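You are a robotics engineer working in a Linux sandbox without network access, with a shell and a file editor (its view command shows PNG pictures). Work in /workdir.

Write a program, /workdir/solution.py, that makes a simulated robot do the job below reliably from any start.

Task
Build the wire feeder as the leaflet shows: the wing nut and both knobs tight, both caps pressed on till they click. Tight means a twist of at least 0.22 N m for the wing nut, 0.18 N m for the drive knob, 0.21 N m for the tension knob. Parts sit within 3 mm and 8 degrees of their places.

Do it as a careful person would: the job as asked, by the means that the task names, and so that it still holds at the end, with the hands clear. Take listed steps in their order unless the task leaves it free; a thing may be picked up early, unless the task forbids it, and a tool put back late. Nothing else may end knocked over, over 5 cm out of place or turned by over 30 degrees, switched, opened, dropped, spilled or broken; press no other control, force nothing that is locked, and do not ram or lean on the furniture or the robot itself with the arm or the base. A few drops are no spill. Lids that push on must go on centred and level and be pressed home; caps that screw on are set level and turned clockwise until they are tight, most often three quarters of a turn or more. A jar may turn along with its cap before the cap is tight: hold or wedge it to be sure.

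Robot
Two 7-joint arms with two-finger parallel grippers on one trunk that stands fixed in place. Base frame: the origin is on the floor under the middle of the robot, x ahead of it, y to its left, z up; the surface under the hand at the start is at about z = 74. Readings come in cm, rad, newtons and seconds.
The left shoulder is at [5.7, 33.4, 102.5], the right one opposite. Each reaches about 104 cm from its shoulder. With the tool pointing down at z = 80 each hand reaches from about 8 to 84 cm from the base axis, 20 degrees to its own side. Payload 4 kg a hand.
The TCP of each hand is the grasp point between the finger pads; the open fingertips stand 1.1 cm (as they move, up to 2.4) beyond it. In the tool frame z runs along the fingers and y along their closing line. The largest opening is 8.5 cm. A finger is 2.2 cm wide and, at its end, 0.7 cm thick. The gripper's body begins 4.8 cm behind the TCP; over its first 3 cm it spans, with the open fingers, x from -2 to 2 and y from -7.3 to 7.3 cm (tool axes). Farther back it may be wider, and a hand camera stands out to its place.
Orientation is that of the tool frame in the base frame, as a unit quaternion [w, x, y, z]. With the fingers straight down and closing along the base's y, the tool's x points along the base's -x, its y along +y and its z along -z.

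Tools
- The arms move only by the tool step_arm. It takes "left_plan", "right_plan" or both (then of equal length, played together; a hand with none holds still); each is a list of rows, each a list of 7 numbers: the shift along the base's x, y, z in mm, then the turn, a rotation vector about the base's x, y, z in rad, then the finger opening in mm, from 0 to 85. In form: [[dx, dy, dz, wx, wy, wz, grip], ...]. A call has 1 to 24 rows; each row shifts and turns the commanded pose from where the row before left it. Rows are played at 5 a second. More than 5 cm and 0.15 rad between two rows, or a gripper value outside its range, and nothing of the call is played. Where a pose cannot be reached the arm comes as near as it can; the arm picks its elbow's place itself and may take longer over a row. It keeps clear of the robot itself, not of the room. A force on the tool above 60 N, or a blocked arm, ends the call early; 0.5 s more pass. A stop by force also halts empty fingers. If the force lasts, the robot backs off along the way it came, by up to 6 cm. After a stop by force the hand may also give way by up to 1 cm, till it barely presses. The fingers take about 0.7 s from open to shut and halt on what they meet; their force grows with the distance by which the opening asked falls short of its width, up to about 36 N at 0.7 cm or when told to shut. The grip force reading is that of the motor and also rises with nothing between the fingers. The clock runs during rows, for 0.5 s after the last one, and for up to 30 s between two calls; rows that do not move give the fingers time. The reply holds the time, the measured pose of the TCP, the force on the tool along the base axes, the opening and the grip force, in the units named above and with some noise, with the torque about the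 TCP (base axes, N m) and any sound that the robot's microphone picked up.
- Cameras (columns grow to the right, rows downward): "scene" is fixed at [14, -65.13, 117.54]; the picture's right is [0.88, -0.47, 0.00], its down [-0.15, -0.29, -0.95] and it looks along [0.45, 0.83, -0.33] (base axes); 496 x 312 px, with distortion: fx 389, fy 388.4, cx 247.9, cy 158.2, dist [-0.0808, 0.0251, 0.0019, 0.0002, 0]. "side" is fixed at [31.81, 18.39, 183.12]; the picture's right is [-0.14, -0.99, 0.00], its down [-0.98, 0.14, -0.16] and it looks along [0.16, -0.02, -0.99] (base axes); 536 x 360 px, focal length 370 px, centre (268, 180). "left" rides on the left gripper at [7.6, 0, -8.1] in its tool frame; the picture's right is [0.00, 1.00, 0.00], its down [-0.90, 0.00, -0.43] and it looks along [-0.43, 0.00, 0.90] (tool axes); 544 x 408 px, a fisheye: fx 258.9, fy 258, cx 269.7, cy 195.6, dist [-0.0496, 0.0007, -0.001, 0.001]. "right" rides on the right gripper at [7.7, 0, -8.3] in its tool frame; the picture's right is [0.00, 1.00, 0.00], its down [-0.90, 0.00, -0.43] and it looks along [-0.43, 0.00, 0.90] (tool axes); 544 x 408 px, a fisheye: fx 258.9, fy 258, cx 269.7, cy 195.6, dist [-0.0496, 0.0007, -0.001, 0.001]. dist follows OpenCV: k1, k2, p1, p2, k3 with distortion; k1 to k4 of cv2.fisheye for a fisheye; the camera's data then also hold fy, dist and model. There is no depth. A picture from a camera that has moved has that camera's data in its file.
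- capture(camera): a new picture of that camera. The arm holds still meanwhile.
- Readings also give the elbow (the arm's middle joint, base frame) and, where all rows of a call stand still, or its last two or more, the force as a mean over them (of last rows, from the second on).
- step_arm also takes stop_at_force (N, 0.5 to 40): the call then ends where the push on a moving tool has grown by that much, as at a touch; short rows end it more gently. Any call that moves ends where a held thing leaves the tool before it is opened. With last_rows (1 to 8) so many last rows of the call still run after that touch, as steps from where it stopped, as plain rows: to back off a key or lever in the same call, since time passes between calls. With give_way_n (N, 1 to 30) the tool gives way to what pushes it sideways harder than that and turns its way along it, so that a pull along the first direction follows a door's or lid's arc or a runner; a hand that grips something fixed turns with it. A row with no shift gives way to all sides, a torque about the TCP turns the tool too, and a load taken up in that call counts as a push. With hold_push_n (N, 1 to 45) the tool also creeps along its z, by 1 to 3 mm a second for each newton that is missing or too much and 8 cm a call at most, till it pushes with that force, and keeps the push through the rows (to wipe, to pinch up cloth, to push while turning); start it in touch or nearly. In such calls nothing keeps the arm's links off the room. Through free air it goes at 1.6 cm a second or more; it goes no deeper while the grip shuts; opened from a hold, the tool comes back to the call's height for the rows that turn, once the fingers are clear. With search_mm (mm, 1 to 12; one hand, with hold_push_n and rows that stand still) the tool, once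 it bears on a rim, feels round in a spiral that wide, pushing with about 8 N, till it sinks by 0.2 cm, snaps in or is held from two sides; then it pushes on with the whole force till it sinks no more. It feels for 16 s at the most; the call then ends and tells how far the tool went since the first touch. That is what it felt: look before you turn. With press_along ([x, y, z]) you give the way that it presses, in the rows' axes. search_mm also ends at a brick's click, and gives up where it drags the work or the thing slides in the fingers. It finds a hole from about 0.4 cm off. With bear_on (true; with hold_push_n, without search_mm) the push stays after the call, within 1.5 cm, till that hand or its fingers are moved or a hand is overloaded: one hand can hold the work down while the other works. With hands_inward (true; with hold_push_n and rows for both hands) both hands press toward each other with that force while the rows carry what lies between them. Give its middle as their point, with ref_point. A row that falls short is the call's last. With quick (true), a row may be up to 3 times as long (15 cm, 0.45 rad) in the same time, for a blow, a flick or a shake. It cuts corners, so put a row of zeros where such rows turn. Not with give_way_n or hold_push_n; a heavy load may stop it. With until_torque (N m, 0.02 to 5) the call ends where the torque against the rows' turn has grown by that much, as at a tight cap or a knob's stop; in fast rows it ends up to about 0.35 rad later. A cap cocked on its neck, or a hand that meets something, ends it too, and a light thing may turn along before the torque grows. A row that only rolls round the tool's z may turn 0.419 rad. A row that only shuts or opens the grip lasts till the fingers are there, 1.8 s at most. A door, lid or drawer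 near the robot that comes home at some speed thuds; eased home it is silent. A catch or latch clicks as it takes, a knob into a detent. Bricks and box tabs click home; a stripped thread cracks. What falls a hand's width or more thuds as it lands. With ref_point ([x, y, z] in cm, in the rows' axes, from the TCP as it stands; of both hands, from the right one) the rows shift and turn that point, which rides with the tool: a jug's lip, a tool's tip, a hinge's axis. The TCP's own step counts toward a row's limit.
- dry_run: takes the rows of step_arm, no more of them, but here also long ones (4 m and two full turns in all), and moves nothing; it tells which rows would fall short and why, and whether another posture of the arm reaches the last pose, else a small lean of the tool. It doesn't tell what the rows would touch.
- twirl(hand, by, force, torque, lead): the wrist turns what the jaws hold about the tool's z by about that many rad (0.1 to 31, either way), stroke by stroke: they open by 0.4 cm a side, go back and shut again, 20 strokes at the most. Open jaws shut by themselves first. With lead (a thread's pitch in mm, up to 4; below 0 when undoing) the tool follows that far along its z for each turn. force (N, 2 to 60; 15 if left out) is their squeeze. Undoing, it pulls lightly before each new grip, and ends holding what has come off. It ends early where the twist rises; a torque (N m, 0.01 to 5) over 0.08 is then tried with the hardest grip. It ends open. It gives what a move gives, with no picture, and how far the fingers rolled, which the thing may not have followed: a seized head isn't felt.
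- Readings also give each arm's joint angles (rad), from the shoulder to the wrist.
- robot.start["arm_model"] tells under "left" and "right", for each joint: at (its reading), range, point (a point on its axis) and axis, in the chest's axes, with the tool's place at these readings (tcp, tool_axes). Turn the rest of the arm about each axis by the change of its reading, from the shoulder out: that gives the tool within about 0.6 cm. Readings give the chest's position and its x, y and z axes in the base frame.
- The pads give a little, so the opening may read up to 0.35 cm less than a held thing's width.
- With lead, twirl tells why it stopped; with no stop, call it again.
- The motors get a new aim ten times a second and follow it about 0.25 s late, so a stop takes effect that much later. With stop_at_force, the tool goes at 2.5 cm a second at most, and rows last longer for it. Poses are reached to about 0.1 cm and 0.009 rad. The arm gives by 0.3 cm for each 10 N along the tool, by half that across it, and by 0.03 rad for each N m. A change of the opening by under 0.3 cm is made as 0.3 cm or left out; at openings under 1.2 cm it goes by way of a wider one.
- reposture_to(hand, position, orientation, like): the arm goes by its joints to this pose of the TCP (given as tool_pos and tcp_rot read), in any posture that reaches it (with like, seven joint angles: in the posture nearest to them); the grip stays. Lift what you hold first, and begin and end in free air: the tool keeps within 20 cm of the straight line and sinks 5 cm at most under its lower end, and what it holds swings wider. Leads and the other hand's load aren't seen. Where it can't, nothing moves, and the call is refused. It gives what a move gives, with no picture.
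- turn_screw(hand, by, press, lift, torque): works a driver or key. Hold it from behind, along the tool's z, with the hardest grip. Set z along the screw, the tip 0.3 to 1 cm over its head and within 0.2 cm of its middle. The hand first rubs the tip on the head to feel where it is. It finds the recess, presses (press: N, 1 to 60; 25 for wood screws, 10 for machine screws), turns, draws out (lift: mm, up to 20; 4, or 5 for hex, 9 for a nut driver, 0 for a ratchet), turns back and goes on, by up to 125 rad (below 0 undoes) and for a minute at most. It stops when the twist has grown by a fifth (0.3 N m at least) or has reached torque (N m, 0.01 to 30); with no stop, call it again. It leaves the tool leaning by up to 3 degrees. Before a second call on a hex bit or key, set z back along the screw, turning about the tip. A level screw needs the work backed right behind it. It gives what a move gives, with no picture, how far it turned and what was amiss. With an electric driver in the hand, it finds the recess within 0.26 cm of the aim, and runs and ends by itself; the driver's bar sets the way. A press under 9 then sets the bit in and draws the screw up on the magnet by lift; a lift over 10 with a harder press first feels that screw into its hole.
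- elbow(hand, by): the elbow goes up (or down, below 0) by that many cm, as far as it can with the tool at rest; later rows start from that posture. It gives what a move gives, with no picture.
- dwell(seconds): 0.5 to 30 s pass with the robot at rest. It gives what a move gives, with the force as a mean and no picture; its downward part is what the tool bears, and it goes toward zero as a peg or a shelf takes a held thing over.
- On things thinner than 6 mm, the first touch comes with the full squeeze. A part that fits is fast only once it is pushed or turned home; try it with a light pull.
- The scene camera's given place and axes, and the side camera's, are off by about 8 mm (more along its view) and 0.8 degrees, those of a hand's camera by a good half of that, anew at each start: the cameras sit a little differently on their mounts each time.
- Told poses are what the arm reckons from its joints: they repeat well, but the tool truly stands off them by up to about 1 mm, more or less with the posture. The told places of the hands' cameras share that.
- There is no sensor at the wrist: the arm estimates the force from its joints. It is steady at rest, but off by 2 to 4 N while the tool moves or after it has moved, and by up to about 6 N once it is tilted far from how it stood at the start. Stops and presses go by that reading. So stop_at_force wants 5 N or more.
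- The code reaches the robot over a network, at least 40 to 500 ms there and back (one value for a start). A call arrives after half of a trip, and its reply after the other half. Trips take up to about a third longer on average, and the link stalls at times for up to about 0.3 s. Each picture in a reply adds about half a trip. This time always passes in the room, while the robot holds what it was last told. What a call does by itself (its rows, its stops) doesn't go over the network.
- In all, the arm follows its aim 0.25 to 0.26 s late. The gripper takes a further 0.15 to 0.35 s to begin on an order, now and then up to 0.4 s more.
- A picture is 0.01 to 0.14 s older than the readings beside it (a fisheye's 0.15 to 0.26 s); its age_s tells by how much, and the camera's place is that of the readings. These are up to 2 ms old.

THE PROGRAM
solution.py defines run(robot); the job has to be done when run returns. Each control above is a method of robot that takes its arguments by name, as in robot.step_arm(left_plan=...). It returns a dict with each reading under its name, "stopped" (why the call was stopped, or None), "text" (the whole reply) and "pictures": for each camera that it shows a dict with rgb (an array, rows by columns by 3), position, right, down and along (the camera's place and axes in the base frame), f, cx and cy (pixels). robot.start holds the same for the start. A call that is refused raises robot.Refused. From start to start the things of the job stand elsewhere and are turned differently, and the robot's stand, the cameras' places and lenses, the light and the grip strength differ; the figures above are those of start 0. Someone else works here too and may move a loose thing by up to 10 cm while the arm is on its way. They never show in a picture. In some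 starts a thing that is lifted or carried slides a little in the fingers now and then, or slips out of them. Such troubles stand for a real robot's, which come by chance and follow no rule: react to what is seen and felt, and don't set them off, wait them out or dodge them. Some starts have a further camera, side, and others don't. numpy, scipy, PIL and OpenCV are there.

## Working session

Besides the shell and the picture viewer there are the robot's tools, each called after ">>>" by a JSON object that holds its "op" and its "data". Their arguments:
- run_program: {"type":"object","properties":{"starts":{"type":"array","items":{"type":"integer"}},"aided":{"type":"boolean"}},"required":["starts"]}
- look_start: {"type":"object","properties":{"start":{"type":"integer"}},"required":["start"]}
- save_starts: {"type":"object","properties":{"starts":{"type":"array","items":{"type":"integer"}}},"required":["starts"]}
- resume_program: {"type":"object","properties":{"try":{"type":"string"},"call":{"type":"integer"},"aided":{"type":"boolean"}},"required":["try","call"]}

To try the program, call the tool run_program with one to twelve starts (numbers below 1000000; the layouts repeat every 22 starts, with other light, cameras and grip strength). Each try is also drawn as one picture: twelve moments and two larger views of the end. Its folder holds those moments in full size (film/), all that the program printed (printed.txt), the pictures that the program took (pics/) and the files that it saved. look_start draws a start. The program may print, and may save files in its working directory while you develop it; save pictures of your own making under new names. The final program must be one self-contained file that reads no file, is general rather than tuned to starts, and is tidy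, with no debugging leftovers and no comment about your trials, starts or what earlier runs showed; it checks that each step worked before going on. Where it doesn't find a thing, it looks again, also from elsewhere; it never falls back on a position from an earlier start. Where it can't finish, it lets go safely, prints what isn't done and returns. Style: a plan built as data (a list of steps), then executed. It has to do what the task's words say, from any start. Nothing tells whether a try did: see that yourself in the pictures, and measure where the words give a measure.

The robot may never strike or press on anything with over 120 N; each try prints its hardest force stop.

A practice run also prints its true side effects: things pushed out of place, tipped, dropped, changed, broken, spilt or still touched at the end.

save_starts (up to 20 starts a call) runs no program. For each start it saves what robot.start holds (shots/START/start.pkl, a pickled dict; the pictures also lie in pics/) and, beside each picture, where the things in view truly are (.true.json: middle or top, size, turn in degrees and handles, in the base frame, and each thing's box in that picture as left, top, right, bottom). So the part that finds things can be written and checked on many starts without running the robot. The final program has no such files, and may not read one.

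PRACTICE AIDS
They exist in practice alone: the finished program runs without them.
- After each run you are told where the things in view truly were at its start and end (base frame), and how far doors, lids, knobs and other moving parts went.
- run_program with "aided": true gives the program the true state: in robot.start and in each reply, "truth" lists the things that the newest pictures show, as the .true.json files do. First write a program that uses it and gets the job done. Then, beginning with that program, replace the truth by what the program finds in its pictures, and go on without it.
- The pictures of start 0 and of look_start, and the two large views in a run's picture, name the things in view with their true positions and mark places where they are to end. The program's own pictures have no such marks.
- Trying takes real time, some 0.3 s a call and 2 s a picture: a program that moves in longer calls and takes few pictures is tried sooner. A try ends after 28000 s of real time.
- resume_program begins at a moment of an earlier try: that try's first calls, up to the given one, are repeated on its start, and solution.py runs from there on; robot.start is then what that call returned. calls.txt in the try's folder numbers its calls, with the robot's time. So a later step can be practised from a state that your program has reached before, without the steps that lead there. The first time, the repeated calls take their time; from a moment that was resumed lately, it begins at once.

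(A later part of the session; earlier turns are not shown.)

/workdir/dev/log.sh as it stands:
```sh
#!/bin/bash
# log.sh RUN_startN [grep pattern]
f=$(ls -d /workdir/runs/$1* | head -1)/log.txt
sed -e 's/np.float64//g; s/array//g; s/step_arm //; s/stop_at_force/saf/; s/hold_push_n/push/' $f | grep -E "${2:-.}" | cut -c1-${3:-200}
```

```bash
cd /workdir; dev/log.sh 023_start0 . 220 | grep -vE 'dry:|saf|until_torq|roll -' | head -150
```

```text
 108.9 #54 survey 10.1s [57.04 14.13 78.79] -90.02557555769341 missing []
 108.9 #55 BRAKE DISC plan 0.1s left final cost 6.6 [ 39.88  30.97  76.62 135.   -28.  ] [ 56.71  22.2   81.41 119.97 -28.  ] 
 124.3 #58   locate True 0.63 [40.31 30.48 74.5 ] 0 -0 TRUE [40.3, 30.3, 74.5] yaw -179.0 tilt 0
 131.2 #63   held 0.67 (([ 0.05, -0.15,  0.03]), ([40.46, 30.55, 74.5 ]), (0.0)) TRUE [40.4, 30.4, 74.5] yaw -180.0 tilt 0
 131.2 #63   take True w 4.25
 140.3 #68   held 0.8 (([-0.03, -0.01, -0.02]), ([57.03, 21.61, 91.19]), (-15.3)) TRUE [56.9, 21.5, 91.2] yaw 165.0 tilt 0
 141.5 #69   aim plate [0.05 0.02 0.   0.01] [ 56.62  22.21  81.49 120.01 -28.29] at [-0.03 -0.04 11.63  0.09 -0.03] part [57.06 21.61 90.92]
 151.0 #71   inserted [0.04 0.03 0.02 0.05 0.01]
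 154.2 #74    zscan 0.52 0.5
 154.2 #74   seated True TRUE [57.0, 21.5, 79.3] yaw 165.0 tilt 0
 154.2 #75 SPOOL plan 0.2s left final cost 0.6 [ 56.24  44.19  80.99 135.     0.  ] [ 57.04  21.63  86.78 119.97   0.  ] 
 160.9 #78   locate True 0.64 [56.22 44.18 76.9 ] 0 -0 TRUE [56.2, 44.1, 76.9] yaw -16.0 tilt 0
 167.7 #83   held 0.79 (([-0.02, -0.12, -0.  ]), ([56.29, 44.28, 76.9 ]), (-0.0)) TRUE [56.2, 44.1, 76.9] yaw -16.0 tilt 0
 167.7 #83   take True w 3.41
 174.7 #87   held 0.79 (([-0.03,  0.03, -0.  ]), ([57.03, 21.64, 93.61]), (-15.1)) TRUE [57.0, 21.5, 93.6] yaw -31.0 tilt 0
 175.7 #88   aim plate [-0.01 -0.03  0.   -0.12] [ 56.95  21.49  86.77 119.67  -0.04] at [ 0.04  0.01 10.66 -0.09  0.1 ] part [57.09 21.62 93.35]
 184.4 #90   inserted [ 0.03  0.01  0.01 -0.09  0.04]
 188.7 #94    zscan 0.75 0.1
 188.7 #94   seated True TRUE [57.0, 21.5, 82.7] yaw -31.0 tilt 0
 188.7 #95 SPOOL WASHER plan 0.3s left final cost 0.6 [ 69.41  25.94  76.47 150.     0.  ] [ 57.04  21.63  88.06 134.97   0.  ] 
 194.9 #99   locate True 0.8 [69.34 26.02 74.5 ] 0 -0 TRUE [69.3, 25.9, 74.5] yaw -46.0 tilt 0
 202.0 #104   held 0.85 (([-0.01, -0.17, -0.  ]), ([69.42, 26.17, 74.5 ]), (-0.0)) TRUE [69.4, 26.0, 74.5] yaw -45.0 tilt 0
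 202.0 #104   take True w 3.48
 208.3 #108   held 0.77 (([-0.07,  0.01, -0.  ]), ([56.97, 21.71, 91.14]), (-14.9)) TRUE [56.9, 21.5, 91.2] yaw -60.0 tilt 0
 210.2 #110   aim plate [-0.    0.01  0.   -0.07] [ 56.98  21.46  88.07 135.11  -0.14] at [-0.05  0.05  4.74  0.22 -0.05] part [57.   21.69 90.83]
 214.6 #111   inserted [-0.02 -0.02  0.01  0.22 -0.05]
 217.7 #114    zscan 0.63 0.0
 217.7 #114   seated True TRUE [57.0, 21.4, 86.1] yaw -60.0 tilt 0
 217.7 #115 BRAKE SPRING plan 0.3s left final cost 4.1 [ 47.14  13.64  76.95 180.     0.  ] [ 57.04  21.63  89.54 149.97   0.  ] 
 223.2 #119   locate True 0.57 [47.01 13.82 75.  ] 0 -0 TRUE [46.9, 13.7, 75.0] yaw 3.0 tilt 0
 229.6 #124   held 0.67 (([-0.04, -0.17, -0.  ]), ([46.97, 13.98, 75.  ]), (0.0)) TRUE [46.9, 13.8, 75.0] yaw 2.0 tilt 0
 229.6 #124   take True w 1.72
 235.3 #128   held 0.68 (([-0.09, -0.01, -0.  ]), ([56.98, 21.66, 91.67]), (-29.8)) TRUE [57.0, 21.5, 91.7] yaw -28.0 tilt 1
 236.6 #129   aim plate [-0.02  0.01  0.   -0.03] [ 57.06  21.46  89.6  150.17  -0.11] at [ 0.04 -0.04  3.78 -0.19  0.14] part [57.06 21.6  91.37]
 240.1 #130   inserted [ 0.04 -0.03  0.   -0.08  0.14]
 243.5 #133    zscan 0.64 -0.2
 243.5 #133   seated True TRUE [57.0, 21.5, 87.6] yaw -28.0 tilt 0
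 243.5 #134 WING NUT plan 0.0s left stage cost 8.1 [ 67.65  38.65  76.69 221.33  20.  ] [ 65.42  38.42  76.48 165.   -57.  ] 
 248.9 #137   locate True 0.58 [66.83 37.88 74.8 ] 90 -140 TRUE [66.9, 37.9, 74.8] yaw 132.0 tilt 90
 256.2 #141   take True w 3.61
 270.4 #148 WING NUT plan 0.0s left final cost 5.0 [66.78 38.06 76.75 75.    0.  ] [ 57.04  21.63  92.09 179.97   0.  ] 
 277.0 #151   locate True 0.42 [66.73 38.05 75.  ] 0 166 TRUE [66.7, 37.9, 75.0] yaw 76.0 tilt 0
 283.8 #156   held 0.46 (([-0.02, -0.12,  0.  ]), ([66.86, 38.04, 75.  ]), (166.3)) TRUE [66.8, 37.9, 75.1] yaw 76.0 tilt 0
 283.8 #156   take True w 1.67
 290.6 #160   held 0.46 (([ 0.23, -0.1 , -0.  ]), ([57.25, 21.76, 91.67]), (-90.2)) TRUE [57.2, 21.6, 91.7] yaw 180.0 tilt 0
 291.6 #161   aim plate [-0.03  0.03  0.    0.01] [ 56.92  21.48  92.51 179.77   0.09] at [ 0.02  0.02  1.    0.23 -0.09] part [57.03 21.66 91.34]
 293.2 #162   inserted [0.04 0.01 0.28 0.23 0.02]
 300.5 #167 INLET GUIDE plan 0.0s right final cost 2.4 [  66.14  -17.02   77.61 -166.5   -10.  ] [ 57.03  11.07  82.4  -90.03 -10.  ] 
 301.2 #168      {} [36.12, -41.96, 101.96] F [-1.2, -1.9, -2.1] Tz 0.14 w 7.81 STOP stopped in row 1 (left hand): the held thing left the tool; the commanded pose is now the measured one
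 301.2 #168   MOVE FAILED [  66.14  -17.02   84.61 -166.5   -10.  ] at [ 36.12 -41.96 101.96 -39.99  -0.04]
 301.2 #169 INLET GUIDE plan 0.0s right final cost 2.4 [  66.14  -17.02   77.61 -166.5   -10.  ] [ 57.03  11.07  82.4  -90.03 -10.  ] 
 306.8 #171   locate True 0.55 [ 67.07 -16.94  75.3 ] 0 -167 TRUE [67.0, -16.9, 75.3] yaw -168.0 tilt 0
 313.2 #176   held 0.56 (([ 0.01, -0.06,  0.  ]), ([ 67.07, -16.88,  75.3 ]), (-167.3)) TRUE [67.0, -17.0, 75.3] yaw -167.0 tilt 0
 313.2 #176   take True w 1.61
 320.9 #180   held 0.51 (([0.03, 0.07, 0.01]), ([57.1 , 12.09, 81.62]), (-90.0)) TRUE [57.1, 12.0, 81.6] yaw -90.0 tilt 0
 321.9 #181   aim plate [-0.01  0.    0.    0.09] [ 57.05  11.09  82.45 -89.94 -10.05] at [ 0.02 -0.02  1.23 -0.04 -0.1 ] part [57.04 12.01 81.32]
 326.4 #183      {'push': 8, 'press_along': [0, 0, -1], 'search_mm': 4} [57.0, 11.03, 82.44] F [-1.5, -0.1, -1.2] Tz 0.01 w 1.61 STOP the right tool went since the first touch: [-0.04, -0.09, -0.78] stopped in row 2 (rig
 327.3 #184   inserted [-0.05 -0.06 -0.01  0.01 -0.17]
 330.6 #187    zscan 0.46 0.0
 330.6 #187   seated True TRUE [57.0, 11.9, 80.1] yaw -90.0 tilt 0
 339.8 #191 OUTLET GUIDE plan 0.0s left final cost 0.4 [48.86 -4.42 77.45 88.71  0.  ] [57.03  2.93 82.24 89.97  0.  ] 
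 346.8 #194   locate True 0.59 [48.89 -5.16 75.3 ] 0 -91 TRUE [48.8, -5.3, 75.3] yaw -91.0 tilt 0
 353.4 #199   held 0.66 (([-0.03, -0.07,  0.  ]), ([48.96, -5.14, 75.3 ]), (-91.5)) TRUE [48.9, -5.3, 75.3] yaw -92.0 tilt 0
 353.4 #199   take True w 1.61
 358.3 #203   held 0.61 (([ 0.  ,  0.04, -0.  ]), ([57.  ,  2.01, 81.7 ]), (-90.2)) TRUE [56.9, 1.8, 81.7] yaw -90.0 tilt 0
 359.4 #204   aim plate [ 0.06 -0.02  0.   -0.41] [56.93  2.93 82.22 89.57  0.16] at [-0.02  0.03  1.22  0.27  0.16] part [56.99  2.04 81.31]
 361.3 #205   inserted [ 0.03  0.01 -0.01 -0.22  0.08]
 364.4 #208    zscan 0.66 0.1
 364.4 #208   seated True TRUE [57.0, 1.9, 80.1] yaw -91.0 tilt 0
 364.4 #209 SHAFT SPACER plan 0.4s left final cost 4.0 [ 44.74   5.28  76.58 150.     0.  ] [ 55.48   7.13  81.37 119.97   0.  ] 
 368.8 #212   locate True 0.76 [44.77  5.37 74.5 ] 0 -0 TRUE [44.7, 5.2, 74.5] yaw 1.0 tilt 0
 374.9 #217   held 0.81 (([-0.04, -0.1 , -0.  ]), ([44.79,  5.48, 74.5 ]), (0.0)) TRUE [44.7, 5.3, 74.5] yaw 1.0 tilt 0
 374.9 #217   take True w 2.2
 379.8 #221   held 0.69 (([-0.07,  0.01, -0.  ]), ([55.42,  7.11, 83.34]), (-29.8)) TRUE [55.3, 6.9, 83.3] yaw -29.0 tilt 0
 380.9 #222   aim plate [ 0.03  0.02  0.   -0.04] [ 55.42   7.02  81.37 119.92  -0.14] at [-0.    0.02  3.67  0.18  0.04] part [55.51  7.17 82.96]
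 384.7 #223   inserted [0.02 0.01 0.   0.18 0.04]
 387.5 #226    zscan 0.62 0.1
 387.5 #226   seated True TRUE [55.5, 7.0, 79.3] yaw -29.0 tilt 0
 394.5 #229 DRIVE ROLL plan 0.3s right final cost 0.6 [  52.63  -12.83   76.53 -119.25    0.  ] [  55.48    7.13   82.32 -105.03    0.  ] 
 400.5 #232   locate True 0.6 [ 52.61 -12.65  74.6 ] 0 73 TRUE [52.6, -12.9, 74.6] yaw 166.0 tilt 0
 406.9 #237   held 0.66 (([-0.03, -0.02,  0.  ]), ([ 52.58, -12.67,  74.6 ]), (76.1)) TRUE [52.5, -12.8, 74.6] yaw 166.0 tilt 0
 406.9 #237   take True w 2.99
 412.6 #241   held 0.62 (([-0.  ,  0.06,  0.  ]), ([55.62,  7.22, 83.46]), (90.7)) TRUE [55.5, 6.9, 83.3] yaw 180.0 tilt 0
 414.4 #243   aim plate [ 0.01 -0.02  0.   -0.39] [  55.48    7.18   82.3  -108.4    -0.  ] at [-0.   -0.07  2.65  0.01  0.23] part [55.44  7.05 83.04]
 417.1 #244   inserted [-0.01  0.03  0.03  0.01 -0.03]
 420.3 #247    zscan 0.43 0.0
 420.3 #247   seated True TRUE [55.5, 7.0, 80.4] yaw 179.0 tilt 0
 420.3 #248 DRIVE KNOB plan 0.2s right final cost 1.6 [  69.93  -10.4    77.71 -135.      0.  ] [  55.48    7.13   85.35 -135.03    0.  ] 
 424.9 #250   locate True 0.68 [ 70.   -10.49  75.4 ] 0 -0 TRUE [69.9, -10.5, 75.4] yaw 75.0 tilt 0
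 431.6 #255   held 0.66 (([ 0.09, -0.01,  0.  ]), ([ 70.06, -10.42,  75.4 ]), (-0.0)) TRUE [69.9, -10.6, 75.4] yaw 74.0 tilt 0
 431.6 #255   take True w 2.6
 438.7 #259   held 0.74 (([-0.06,  0.01, -0.  ]), ([55.5 ,  7.17, 84.24]), (0.0)) TRUE [55.4, 7.0, 84.3] yaw 74.0 tilt 0
 439.8 #260   aim plate [ 0.04 -0.03  0.   -0.03] [  55.5     7.06   85.4  -135.02   -0.06] at [-0.03 -0.    0.85  0.05 -0.15] part [55.49  7.1  83.89]
 441.5 #261   inserted [ 0.02  0.04 -0.06  0.05 -0.15]
 591.7 #346    zscan 0.76 -0.1
 591.7 #346   seated True TRUE [55.4, 7.0, 82.4] yaw 5.0 tilt 0
 599.0 #349 PRESSURE ARM plan 0.0s left final cost 4.4 [ 71.94  16.24  76.58 117.65   0.  ] [ 61.88   3.13  81.37 269.97   0.  ] 
 607.2 #353   locate True 0.8 [75.13 13.58 75.5 ] 0 118 TRUE [75.1, 13.4, 75.5] yaw 118.0 tilt 0
 613.7 #358   held 0.82 (([ 0.05, -0.08,  0.  ]), ([75.21, 13.57, 75.5 ]), (117.5)) TRUE [75.2, 13.4, 75.5] yaw 117.0 tilt 0
 613.7 #358   take True w 2.2
 624.0 #363   held 0.76 (([0.15, 0.11, 0.  ]), ([60.4 ,  7.09, 83.37]), (-90.2)) TRUE [60.4, 7.0, 83.4] yaw -91.0 tilt 0
 625.1 #364   aim plate [-0.02 -0.02  0.   -0.14] [ 61.85   3.02  81.43 269.83  -0.  ] at [-0.01 -0.    2.84  0.   -0.  ] part [60.24  6.95 83.13]
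 627.9 #365   inserted [-0.05 -0.01  0.05  0.09  0.16]
 631.4 #368    zscan 0.78 -0.1
 631.4 #368   seated True TRUE [60.2, 6.9, 80.3] yaw -90.0 tilt 0
 641.9 #372 PRESSURE ROLLER plan 0.8s right final cost 6.5 [  63.27   -9.39   76.54 -105.      0.  ] [  59.28    7.13   82.33 -180.03    0.  ] 
 649.4 #376   locate True 0.61 [63.08 -9.95 74.6 ] 0 -0 TRUE [63.0, -10.1, 74.6] yaw 114.0 tilt 0
 656.2 #381   held 0.75 (([ 0.06,  0.02, -0.  ]), ([63.11, -9.89, 74.6 ]), (0.0)) TRUE [63.1, -10.1, 74.6] yaw 114.0 tilt 0
 656.2 #381   take True w 2.88
 662.9 #385   held 0.81 (([ 0.05, -0.04, -0.  ]), ([58.67,  7.08, 83.15]), (-74.9)) TRUE [58.4, 7.1, 83.0] yaw 36.0 tilt 0
 663.9 #386   aim plate [ 0.09 -0.09  0.    0.27] [  59.24    7.05   82.39 -179.71    0.18] at [ 0.02 -0.03  2.4  -0.18  0.05] part [58.73  7.01 82.79]
 666.4 #387   inserted [ 0.07 -0.05  0.19 -0.18 -0.07]
 670.3 #390    zscan 0.69 0.0
 670.3 #390   seated True TRUE [58.5, 7.0, 80.4] yaw 36.0 tilt 0
 679.4 #394 PIVOT CAP plan 0.5s left final cost 3.3 [ 34.87  -2.12  76.59 135.     0.  ] [ 61.88  11.33  82.48 149.97   0.  ] 
 687.0 #398   locate True 0.58 [34.86 -1.93 74.78] 0 -0 TRUE [34.8, -2.1, 74.8] yaw -73.0 tilt 0
 693.1 #403   held 0.63 (([-0.13, -0.15,  0.  ]), ([34.88, -1.73, 74.78]), (-0.0)) TRUE [34.9, -2.0, 74.8] yaw -72.0 tilt 0
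 693.1 #403   take True w 1.96
 700.5 #407   held 0.6 (([ 0.11, -0.01,  0.  ]), ([62.01, 11.31, 82.15]), (14.8)) TRUE [62.0, 11.1, 82.2] yaw -58.0 tilt 0
 701.5 #408   aim plate [ 0.04  0.    0.   -0.1 ] [ 61.93  11.18  82.44 149.95  -0.02] at [-0.01  0.02  1.13 -0.08  0.02] part [61.91 11.34 81.79]
 708.4 #410      {'push': 8, 'search_mm': 4} [61.73, 11.33, 82.49] F [-0.7, 1.7, 2.6] Tz 0.13 w 1.96 STOP the left tool went since the first touch: [-0.26, 0.17, -0.72] stopped in row 2 (left hand): it sank and bears aga
 709.5 #411   inserted [-0.16  0.1   0.04 -0.08 -0.34]
 717.3 #416      {'push': 15} [61.82, 11.38, 83.75] F [-2.5, 1.9, 12.9] Tz 0.05 w 0.0  heard: snap
 723.2 #421   MOVE FAILED [ 61.76  11.41  85.07 149.87  -0.11] at [ 61.76  11.4   84.22 149.87   0.22]
 723.2 #422 ROLLER CAP plan 0.3s left final cost 7.8 [ 71.04   1.56  76.76 150.   -10.  ] [ 58.33   7.19  83.84 164.97 -10.  ] 
 728.7 #426   locate True 0.76 [71.29  1.44 74.7 ] 0 -0 TRUE [71.2, 1.2, 74.7] yaw -7.0 tilt 0
 735.2 #431   held 0.72 (([-0.05, -0.15, -0.01]), ([71.32,  1.6 , 74.7 ]), (0.0)) TRUE [71.3, 1.4, 74.7] yaw -7.0 tilt 1
 735.2 #431   take True w 1.67
 741.4 #435   held 0.74 (([ 0.06, -0.05,  0.01]), ([58.62,  7.19, 83.24]), (15.0)) TRUE [58.6, 7.0, 83.3] yaw 8.0 tilt 1
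 742.5 #436   aim plate [0.06 0.   0.   0.04] [ 58.35   7.08  83.91 164.89 -10.07] at [ 0.07  0.01  1.1  -0.01 -0.12] part [58.72  7.13 82.89]
 748.8 #438      {'push': 8, 'press_along': [0, 0, -1], 'search_mm': 4} [58.16, 7.13, 83.84] F [1.2, 2.2, 2.2] Tz 0.04 w 1.67 STOP the left tool went since the first touch: [-0.26, 0.05, -0.73] heard: snap stopped in row
 749.6 #439   inserted [-0.17  0.05 -0.06 -0.01 -0.01]
 757.8 #446    zscan 0.9 0.7
 757.8 #446   seated False TRUE [58.5, 7.0, 81.8] yaw 8.0 tilt 0
 764.5 #449 TENSION KNOB plan 0.1s right final cost 3.3 [  77.94  -13.52   77.92 -165.    -10.  ] [  61.67    2.5    84.46 -150.03  -10.  ] 
 772.1 #452   locate True 0.79 [ 78.27 -13.6   75.5 ] 0 -0 TRUE [78.2, -13.6, 75.5] yaw 135.0 tilt 0
 782.6 #459   take False w 4.6
 782.6 #460 TENSION KNOB plan 0.1s right final cost 3.3 [  78.03  -13.67   77.92 -165.    -10.  ] [  61.67    2.5    84.46 -150.03  -10.  ] 
 785.0 #463 locate RAISED Trouble('the tension knob is not where it was')
 851.9 #496 survey 1.0s [57.04 14.13 78.79] -90.02557555769341 missing []
 851.9 #496    found tension knob (([ 72.07, -18.7 ,  75.5 ]), 0) TRUE [72.1, -18.8, 75.5] yaw 130.0 tilt 0
 851.9 #497 TENSION KNOB plan 0.2s right final cost 1.9 [  72.07  -18.7    77.76 -150.      0.  ] [  61.88    2.63   84.3  -120.03    0.  ] 
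 856.6 #499   locate True 0.78 [ 72.23 -18.69  75.5 ] 0 -0 TRUE [72.1, -18.8, 75.5] yaw 130.0 tilt 0
 865.0 #506   held 0.8 (([ 0.03,  0.01, -0.  ]), ([ 72.27, -18.69,  75.5 ]), (-0.0)) TRUE [72.1, -18.8, 75.5] yaw 131.0 tilt 0
 865.0 #506   take True w 3.12
 868.6 #508      {} [62.94, -16.25, 85.46] F [-1.0, -1.1, -1.1] Tz 0.05 w 0.0 STOP stopped in row 7 (right hand): the held thing left the tool; the commanded pose is now the measured one
 868.6 #508   MOVE FAILED [  61.88    2.61   87.73 -119.87    0.14] at [  62.94  -16.25   85.46 -143.38    0.04]
 868.6 #508 aim RAISED Trouble('the tension knob slipped out of the fingers')
 935.2 #541 survey 1.3s [57.04 14.13 78.79] -90.02557555769341 missing []
 935.2 #541    found tension knob (([ 64.06, -19.67,  75.5 ]), 0) TRUE [64.0, -19.7, 75.5] yaw 138.0 tilt 0
```

View /workdir/runs/023_start0/film.png

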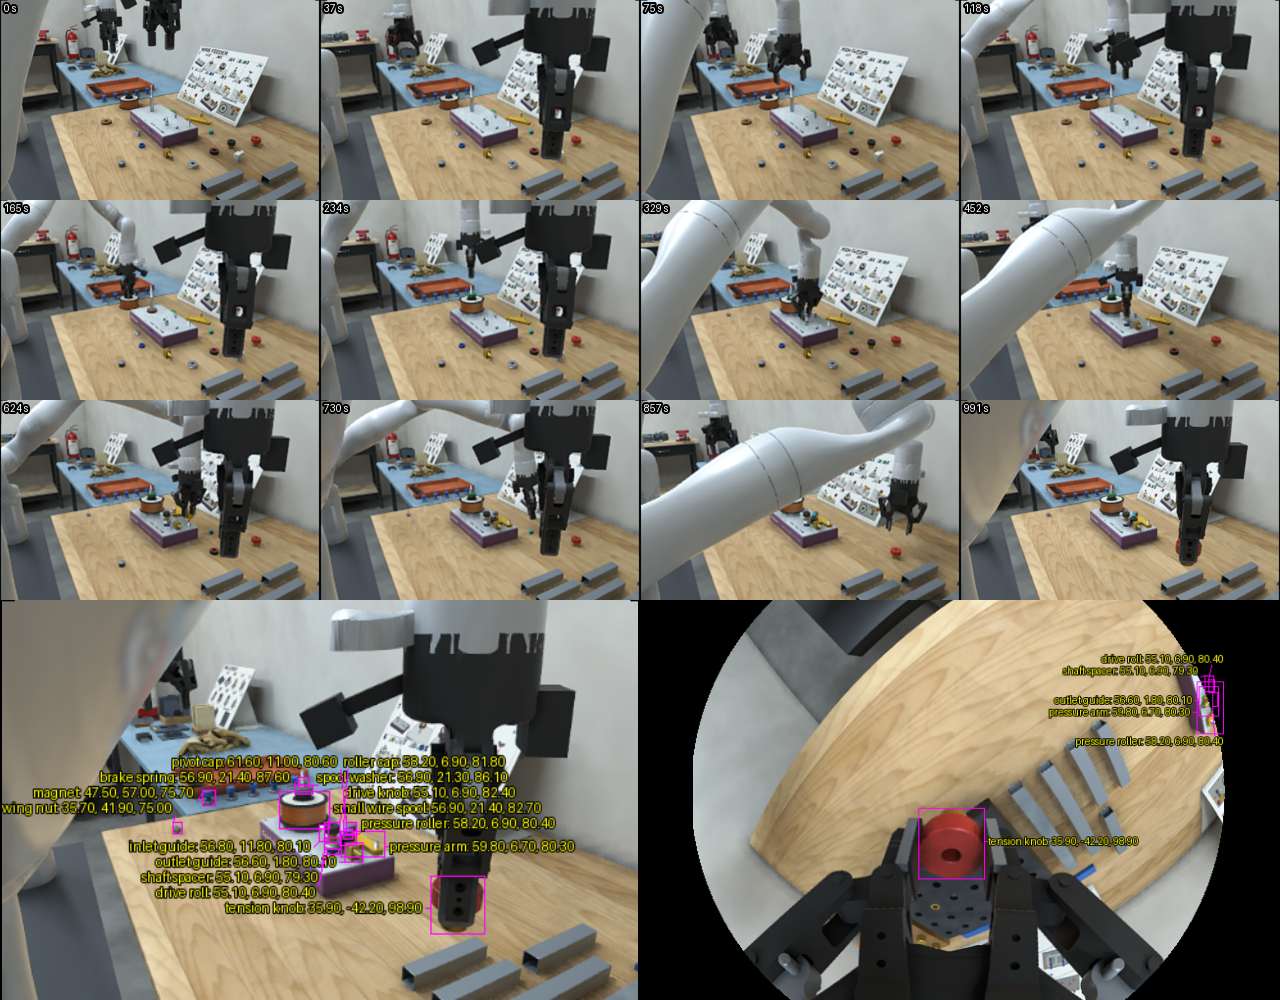

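```bash
cd /workdir; dev/log.sh 023_start0 'roll -?[0-9]' 200 | head -40; sed -n '/#16[0-8] /p;/#41[0-9] /p;/#42[01] /p;/#43[6-9] /p;/#44[0-5] /p;/#45[3-9] /p;/#46[0-3] /p;/#50[0-8] /p' runs/023_start0/all.txt | sed 's/step_arm //' | cut -c1-260
```

```text
 444.9 #264    roll -135 to -251 False 2.6 turns 0.0 ([55.4, 7.0, 82.9], -41.0)
 458.4 #272    roll -30 to -250 False 2.53 turns 0.3 ([55.4, 7.0, 82.9], 98.0)
 470.4 #278    roll -30 to -250 False 2.55 turns 0.9 ([55.4, 7.0, 82.8], -122.0)
 482.8 #285    roll -30 to -250 False 2.6 turns 1.5 ([55.4, 7.0, 82.8], 18.0)
 494.1 #291    roll -30 to -250 False 2.53 turns 2.2 ([55.4, 7.0, 82.7], 157.0)
 505.3 #297    roll -30 to -250 False 2.55 turns 2.8 ([55.4, 7.0, 82.6], -62.0)
 516.9 #303    roll -29 to -250 False 2.6 turns 3.4 ([55.4, 7.0, 82.6], 77.0)
 530.3 #309    roll -29 to -250 False 2.53 turns 4.0 ([55.4, 7.0, 82.5], -143.0)
 542.2 #315    roll -30 to -250 False 2.55 turns 4.6 ([55.4, 7.0, 82.4], -2.0)
 555.5 #321    roll -30 to -250 False 2.6 turns 5.2 ([55.4, 7.0, 82.4], 138.0)
 567.6 #327    roll -30 to -139 True 2.53 turns 5.8 ([55.4, 7.0, 82.4], 27.0)
 574.9 #333    roll -30 to -37 True 2.6 turns 6.1 ([55.4, 7.0, 82.4], 28.0)
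 578.3 #335    roll -37 to -96 False 2.53 turns 6.2 ([55.4, 7.0, 82.4], 7.0)
 584.8 #341    roll -29 to -40 True 2.53 turns 6.2 ([55.4, 7.0, 82.4], 7.0)
 588.2 #343    roll -40 to -99 False 2.53 turns 6.2 ([55.4, 7.0, 82.4], 5.0)
 291.6 #161 {} [-0.71 -0.79  0.94  0.    0.    0.  ] 1 [56.94, 21.5, 93.51] F [0.9, 0.4, -0.5] T [0.01, 0.23, 0.17] w 1.67 36.3
 293.2 #162 {'stop_at_force': 6} [ -0.05  -0.05 -12.86   0.     0.    -0.  ] 5 [56.96, 21.49, 92.79] F [-0.2, 0.6, 1.8] T [-0.05, 0.11, 0.11] w 1.67 35.7
 294.1 #163 {} [0. 0. 0. 0. 0. 0.] 1 [56.96, 21.48, 92.79] F [-0.2, 0.6, 1.5] T [-0.06, 0.11, 0.11] w 1.67 36.2
 295.3 #165 {} [ 0.   -0.1  27.23  0.    0.   -0.  ] 2 [56.85, 21.45, 95.43] F [-1.2, 0.9, 0.2] T [-0.09, -0.11, 0.06] w 1.67 35.5
 300.5 #166 {} [-209.27  205.29   65.12   -0.     -0.     -2.44] 23 [35.9, 42.12, 102.01] F [1.4, 0.5, 0.8] T [0.03, 0.34, 0.1] w 1.47 1.7
 301.2 #168 {} [ 300.46  249.69 -174.97    0.04   -0.17   -2.21] 24 [36.12, -41.96, 101.96] F [-1.2, -1.9, -2.1] T [0.28, -0.31, 0.14] w 7.81 2.2 stopped in row 1 (left hand): the held thing left the tool; the commanded pose is now the measured one
 708.4 #410 {'hold_push_n': 8, 'search_mm': 4} [0. 0. 0. 0. 0. 0.] 2 [61.73, 11.33, 82.49] F [-0.7, 1.7, 2.6] T [-0.28, -0.03, 0.13] w 1.96 36.2 the left tool went since the first touch: [-0.26, 0.17, -0.72] stopped in row 2 (left hand): it sank and bears agai
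 709.5 #411 {'stop_at_force': 6} [ 0.    0.   -3.01  0.01  0.01  0.  ] 2 [61.77, 11.28, 82.48] F [-1.3, 1.7, 5.5] T [-0.17, -0.03, 0.15] w 1.96 35.8
 711.4 #412 {} [0. 0. 0. 0. 0. 0.] 1 [61.75, 11.27, 82.49] F [-0.9, 1.3, 0.9] T [-0.19, -0.06, 0.13] w 2.64 0.0
 712.6 #413 {} [ 0.34  0.77 28.83 -0.   -0.   -0.  ] 3 [61.78, 11.41, 85.08] F [0.7, -0.2, -0.3] T [0.07, 0.15, 0.08] w 2.64 0.1
 713.9 #414 {} [0. 0. 0. 0. 0. 0.] 1 [61.78, 11.4, 85.08] F [0.6, -0.2, -0.2] T [0.07, 0.12, 0.08] w 0.0 28.7
 715.8 #415 {'stop_at_force': 6} [ -0.05  -0.01 -16.02   0.     0.    -0.  ] 6 [61.83, 11.4, 83.89] F [0.9, 0.5, 2.6] T [-0.06, 0.25, 0.03] w 0.0 25.7
 717.3 #416 {'hold_push_n': 15} [0. 0. 0. 0. 0. 0.] 4 [61.82, 11.38, 83.75] F [-2.5, 1.9, 12.9] T [-0.03, 0.32, 0.05] w 0.0 26.1 heard: snap
 718.3 #417 {} [-0.56  0.27 13.22  0.    0.01 -0.  ] 2 [61.75, 11.4, 84.23] F [-0.2, 0.7, 0.3] T [-0.12, 0.01, 0.01] w 0.0 29.1
 719.5 #418 {} [0. 0. 0. 0. 0. 0.] 3 [61.76, 11.4, 84.21] F [-0.2, 0.7, 0.5] T [-0.12, 0.0, 0.02] w 0.0 29.0
 720.8 #419 {} [0. 0. 0. 0. 0. 0.] 3 [61.76, 11.4, 84.22] F [-0.3, 0.6, 0.4] T [-0.1, 0.0, 0.02] w 0.0 29.1
 722.0 #420 {} [0. 0. 0. 0. 0. 0.] 3 [61.76, 11.4, 84.22] F [-0.1, 0.7, 0.5] T [-0.11, 0.02, 0.02] w 0.0 28.6
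 723.2 #421 {} [0. 0. 0. 0. 0. 0.] 3 [61.76, 11.4, 84.22] F [-0.3, 0.8, 0.5] T [-0.12, -0.01, 0.02] w 0.0 28.6
 742.5 #436 {} [ 0.38 -0.22 -3.15  0.    0.    0.  ] 1 [58.42, 7.09, 85.01] F [0.6, 1.3, 0.5] T [-0.16, 0.14, 0.01] w 1.67 36.1
 744.0 #437 {'stop_at_force': 6} [ -0.21  -0.02 -13.5    0.     0.     0.  ] 5 [58.44, 7.08, 84.62] F [0.5, 0.7, 1.6] T [-0.03, 0.1, 0.07] w 1.67 35.3
 748.8 #438 {'hold_push_n': 8, 'press_along': [0, 0, -1], 'search_mm': 4} [0. 0. 0. 0. 0. 0.] 2 [58.16, 7.13, 83.84] F [1.2, 2.2, 2.2] T [-0.21, 0.28, 0.04] w 1.67 35.8 the left tool went since the first touch: [-0.26, 0.05, -0.73] heard: snap stopped in row 2
 749.6 #439 {'stop_at_force': 6} [ 0.    0.   -1.81  0.    0.01  0.  ] 1 [58.18, 7.13, 83.85] F [0.8, 2.5, 4.9] T [-0.29, 0.31, 0.02] w 1.67 35.9
 750.9 #440 {} [0. 0. 0. 0. 0. 0.] 1 [58.16, 7.12, 83.62] F [1.0, 1.1, 1.1] T [-0.11, 0.35, 0.03] w 2.35 0.0
 752.1 #441 {} [-0.96  1.52 24.26 -0.   -0.   -0.  ] 3 [58.02, 7.26, 86.1] F [-0.8, 1.2, 0.0] T [-0.19, -0.01, -0.02] w 2.35 0.2
 753.5 #442 {} [0. 0. 0. 0. 0. 0.] 1 [58.1, 7.26, 86.02] F [0.2, 0.3, 0.0] T [-0.12, 0.13, 0.03] w 0.0 29.2
 755.6 #443 {'stop_at_force': 6} [  0.13   0.07 -16.05   0.     0.     0.  ] 6 [58.06, 7.28, 84.89] F [0.5, 2.3, 1.1] T [-0.32, 0.12, 0.02] w 0.0 28.6
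 756.6 #444 {} [ 0.04  0.02 11.95  0.    0.    0.  ] 2 [58.04, 7.29, 86.08] F [1.9, 1.3, 0.9] T [-0.13, 0.25, -0.08] w 0.0 29.1
 757.8 #445 {} [-0.17  0.06 28.26  0.    0.    0.  ] 3 [57.99, 7.32, 88.95] F [-0.2, 0.4, 0.5] T [-0.03, 0.03, -0.07] w 0.0 28.7
 773.2 #453 {} [  0.76  -1.23 -10.43   0.    -0.    -0.  ] 1 [78.14, -13.79, 84.15] F [-1.9, 0.8, -2.4] T [-0.16, -0.37, -0.15] w 4.55 0.0
 774.4 #454 {} [0. 0. 0. 0. 0. 0.] 3 [78.11, -13.76, 84.11] F [-1.8, 0.8, -2.6] T [-0.15, -0.36, -0.14] w 4.55 0.0
 777.6 #455 {'stop_at_force': 9} [ -0.55   0.65 -61.35   0.     0.    -0.  ] 13 [78.04, -13.72, 77.94] F [-1.5, 1.2, -2.2] T [-0.12, -0.27, 0.04] w 4.55 0.1
 778.5 #456 {} [ 0.  0.  0. -0.  0. -0.] 1 [78.05, -13.7, 77.98] F [-1.5, 1.2, -2.2] T [-0.11, -0.27, 0.04] w 4.55 0.0
 780.4 #457 {} [0. 0. 0. 0. 0. 0.] 1 [78.05, -13.7, 77.99] F [-1.6, 1.3, -2.2] T [-0.12, -0.3, 0.04] w 0.0 28.3
 781.8 #458 {} [0. 0. 0. 0. 0. 0.] 1 [78.05, -13.7, 77.99] F [-1.5, 1.4, -2.2] T [-0.13, -0.28, 0.04] w 4.6 0.0
 782.6 #459 {} [ 0.13 -0.23 30.54  0.   -0.    0.  ] 1 [78.08, -13.75, 80.92] F [0.1, 0.7, -0.9] T [-0.12, -0.11, 0.02] w 4.6 0.0
 784.0 #461 {} [ 0.21 -0.35 28.75  0.    0.    0.  ] 2 [78.11, -13.72, 83.89] F [-0.7, 1.6, -2.2] T [-0.17, -0.21, -0.09] w 4.6 0.1
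 785.0 #462 {} [-0.57  0.74 10.6   0.    0.   -0.  ] 2 [77.99, -13.75, 84.87] F [-1.8, 0.1, -2.8] T [-0.06, -0.27, -0.06] w 4.6 0.1
 857.6 #500 {} [  1.29  -0.18 -10.29   0.    -0.     0.  ] 1 [72.28, -18.69, 83.79] F [-0.9, 1.2, 0.1] T [-0.16, -0.21, 0.04] w 4.6 0.1
 860.9 #501 {'stop_at_force': 9} [ -0.15  -0.   -60.08   0.    -0.     0.  ] 13 [72.29, -18.72, 77.84] F [-1.9, 0.8, -0.7] T [-0.19, -0.32, 0.17] w 4.6 0.0
 861.7 #502 {} [ 0.  0.  0.  0. -0.  0.] 1 [72.3, -18.72, 77.88] F [-1.8, 0.8, -0.7] T [-0.18, -0.31, 0.17] w 4.6 0.0
 862.5 #503 {} [-0.21  0.09 -0.35  0.   -0.    0.  ] 1 [72.3, -18.71, 77.87] F [-1.8, 1.0, -0.7] T [-0.22, -0.32, 0.17] w 4.6 0.0
 863.4 #504 {} [-0.21  0.06 -0.32  0.   -0.    0.  ] 1 [72.29, -18.71, 77.73] F [-1.3, 1.3, -0.9] T [-0.23, -0.31, 0.11] w 4.6 0.1
 865.0 #505 {} [0. 0. 0. 0. 0. 0.] 1 [72.26, -18.7, 77.84] F [-2.0, 1.3, 0.7] T [-0.26, -0.2, 0.03] w 3.12 35.7
 866.7 #507 {} [ 0.11 -0.03 75.89 -0.    0.    0.  ] 4 [72.19, -18.66, 85.32] F [-0.4, -0.1, -2.3] T [0.01, -0.1, 0.0] w 3.12 35.5
 868.6 #508 {} [-103.56  212.99   23.95   -0.     -0.      0.52] 20 [62.94, -16.25, 85.46] F [-1.0, -1.1, -1.1] T [0.21, -0.2, 0.05] w 0.0 28.8 stopped in row 7 (right hand): the held thing left the tool; the commanded pose is now the measured one
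```

```bash
cd /workdir; dev/log.sh 023_start16 . 200 | grep -vE 'dry:|saf|until_torq|roll -|zscan' | sed -n '/WING NUT/,$p' | head -70
```

```text
 293.5 #134 WING NUT plan 0.3s left stage cost 3.5 [ 86.92  18.82  76.69 143.08 -30.  ] [ 63.27  30.16  76.7  165.   -30.  ] [ 60.32  30.95  76.42 165.   -57.  ]
 300.8 #137   locate True 0.61 [87.3  18.55 74.8 ] 90 144 TRUE [87.2, 18.5, 74.8] yaw 54.0 tilt 90
 308.6 #141   take True w 3.59
 347.4 #157 WING NUT plan 0.0s left stage cost 7.0 [63.61 30.26 76.69 15.   20.  ] [ 62.92  30.92  76.48 165.   -57.  ] 
 351.1 #161 locate RAISED Trouble('the wing nut is not where it was')
 416.0 #191 survey 8.0s [66.99  9.09 78.74] -89.89775622130254 missing []
 416.0 #191    found wing nut (([65.42, 30.94, 75.  ]), 0) TRUE [65.5, 30.9, 75.0] yaw -79.0 tilt 0
 431.1 #194 WING NUT plan 0.0s left final cost 5.6 [ 65.42  30.94  76.75 101.95   0.  ] [ 66.98  16.59  92.04 180.1    0.  ] 
 436.4 #196   locate True 0.38 [65.46 30.96 75.  ] 0 11 TRUE [65.5, 30.9, 75.0] yaw -79.0 tilt 0
 444.3 #201   held 0.5 (([0.03, 0.03, 0.  ]), ([65.44, 30.93, 75.  ]), (11.4)) TRUE [65.5, 30.9, 75.1] yaw -79.0 tilt 0
 444.3 #201   take True w 1.67
 451.6 #205   held 0.39 (([ 0.  ,  0.04, -0.  ]), ([66.97, 16.47, 91.6 ]), (90.3)) TRUE [67.0, 16.5, 91.7] yaw -7.0 tilt 0
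 453.1 #206   aim plate [-0.    0.02  0.    0.08] [ 66.92  16.63  92.09 180.24  -0.18] at [0.01 0.05 0.99 0.11 0.18] part [66.98 16.67 91.28]
 455.1 #207   inserted [-0.04 -0.09  0.    0.1  -0.28]
 456.0 #210 INLET GUIDE plan 0.0s left stage cost 7.8 [ 84.99   3.07  77.68 193.07 -30.  ] [ 71.97  -9.38  77.69 105.   -30.  ] 
 463.1 #213   locate True 0.73 [85.13  3.11 75.3 ] 0 12 TRUE [85.1, 3.0, 75.3] yaw 12.0 tilt 0
 470.6 #217   take True w 1.6
 499.6 #228 INLET GUIDE plan 0.1s right final cost 4.6 [ 72.25 -10.43  77.61 -75.   -10.  ] [ 67.     6.03  82.35 -89.9  -10.  ] 
 507.2 #231   locate True 0.53 [72.06 -9.43 75.3 ] 0 -75 TRUE [72.1, -9.5, 75.3] yaw -75.0 tilt 0
 514.8 #236   held 0.53 (([0.02, 0.01, 0.  ]), ([72.06, -9.41, 75.3 ]), (-74.7)) TRUE [72.1, -9.5, 75.3] yaw -75.0 tilt 0
 514.8 #236   take True w 1.6
 523.6 #240   held 0.51 (([-0.01,  0.01, -0.  ]), ([66.94,  6.95, 81.64]), (-89.9)) TRUE [66.9, 6.8, 81.6] yaw -90.0 tilt 0
 525.1 #241   aim plate [ 0.02 -0.06  0.    0.01] [ 67.     5.92  82.41 -89.89 -10.14] at [ 0.03 -0.01  1.25 -0.03  0.17] part [67.05  6.91 81.29]
 527.2 #242   inserted [ 0.01  0.05  0.03  0.04 -0.08]
 531.0 #245   seated True TRUE [67.0, 6.9, 80.1] yaw -90.0 tilt 0
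 531.0 #246 OUTLET GUIDE plan 0.0s right final cost 1.4 [  44.1   -15.56   77.45 -220.37    0.  ] [ 67.01  -2.11  82.19 -89.9    0.  ] 
 538.9 #249   locate True 0.62 [ 43.4 -15.   75.3] 0 138 TRUE [43.4, -14.9, 75.3] yaw 138.0 tilt 0
 549.6 #256   take False w 3.0
 549.6 #257 OUTLET GUIDE plan 0.0s right final cost 1.4 [  44.07  -15.6    77.45 -221.97    0.  ] [ 67.01  -2.11  82.19 -89.9    0.  ] 
 552.3 #260 locate RAISED Trouble('the outlet guide is not where it was')
 625.7 #293 survey 3.0s [66.99  9.09 78.74] -89.89775622130254 missing []
 625.7 #293    found outlet guide (([ 35.09, -20.21,  75.3 ]), 0) TRUE [35.0, -20.2, 75.3] yaw 134.0 tilt 0
 625.7 #294 OUTLET GUIDE plan 0.0s right final cost 1.4 [  35.73  -20.84   77.45 -224.26    0.  ] [ 67.01  -2.11  82.19 -89.9    0.  ] 
 634.0 #296   locate True 0.61 [ 35.02 -20.24  75.3 ] 0 134 TRUE [35.0, -20.2, 75.3] yaw 134.0 tilt 0
 641.2 #301   held 0.69 (([0.06, 0.04, 0.  ]), ([ 35.03, -20.31,  75.3 ]), (133.7)) TRUE [34.9, -20.2, 75.3] yaw 134.0 tilt 0
 641.2 #301   take True w 1.6
 643.4 #302      {} [35.53, -20.96, 84.43] F [1.9, 0.7, 0.9] Tz 0.05 w 0.0 STOP stopped in row 4 (right hand): the held thing left the tool; the commanded pose is now the measured one
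 643.4 #302   MOVE FAILED [  35.57  -20.94   84.87 -226.31   -0.11] at [  35.53  -20.96   84.43 -226.31   -0.11]
 643.4 #302 aim RAISED Trouble('the outlet guide slipped out of the fingers')
 717.6 #336 survey 4.8s [66.99  9.09 78.74] -89.89775622130254 missing []
 717.6 #336    found outlet guide (([ 34.31, -22.49,  74.8 ]), 90) TRUE [34.3, -22.5, 74.8] yaw 123.0 tilt 90
 717.6 #337 OUTLET GUIDE plan 0.0s right stage cost 7.4 [  34.83  -22.13   76.64 -144.99   20.  ] [ 35.67 -28.17  76.48 -45.   -57.  ] 
 728.4 #339   locate False 0.63 [ 34.37 -22.48  74.8 ] 90 80 TRUE [34.3, -22.5, 74.8] yaw 123.0 tilt 90
 728.4 #339 choose RAISED Trouble('no way to take the outlet guide was found')
 728.4 #339 choose RAISED Trouble('no way to take the outlet guide was found')
 728.4 #339 choose RAISED Trouble('no way to take the outlet guide was found')
 728.4 #339 choose RAISED Trouble('no way to take the outlet guide was found')
 734.2 #340 END cpu 34
```

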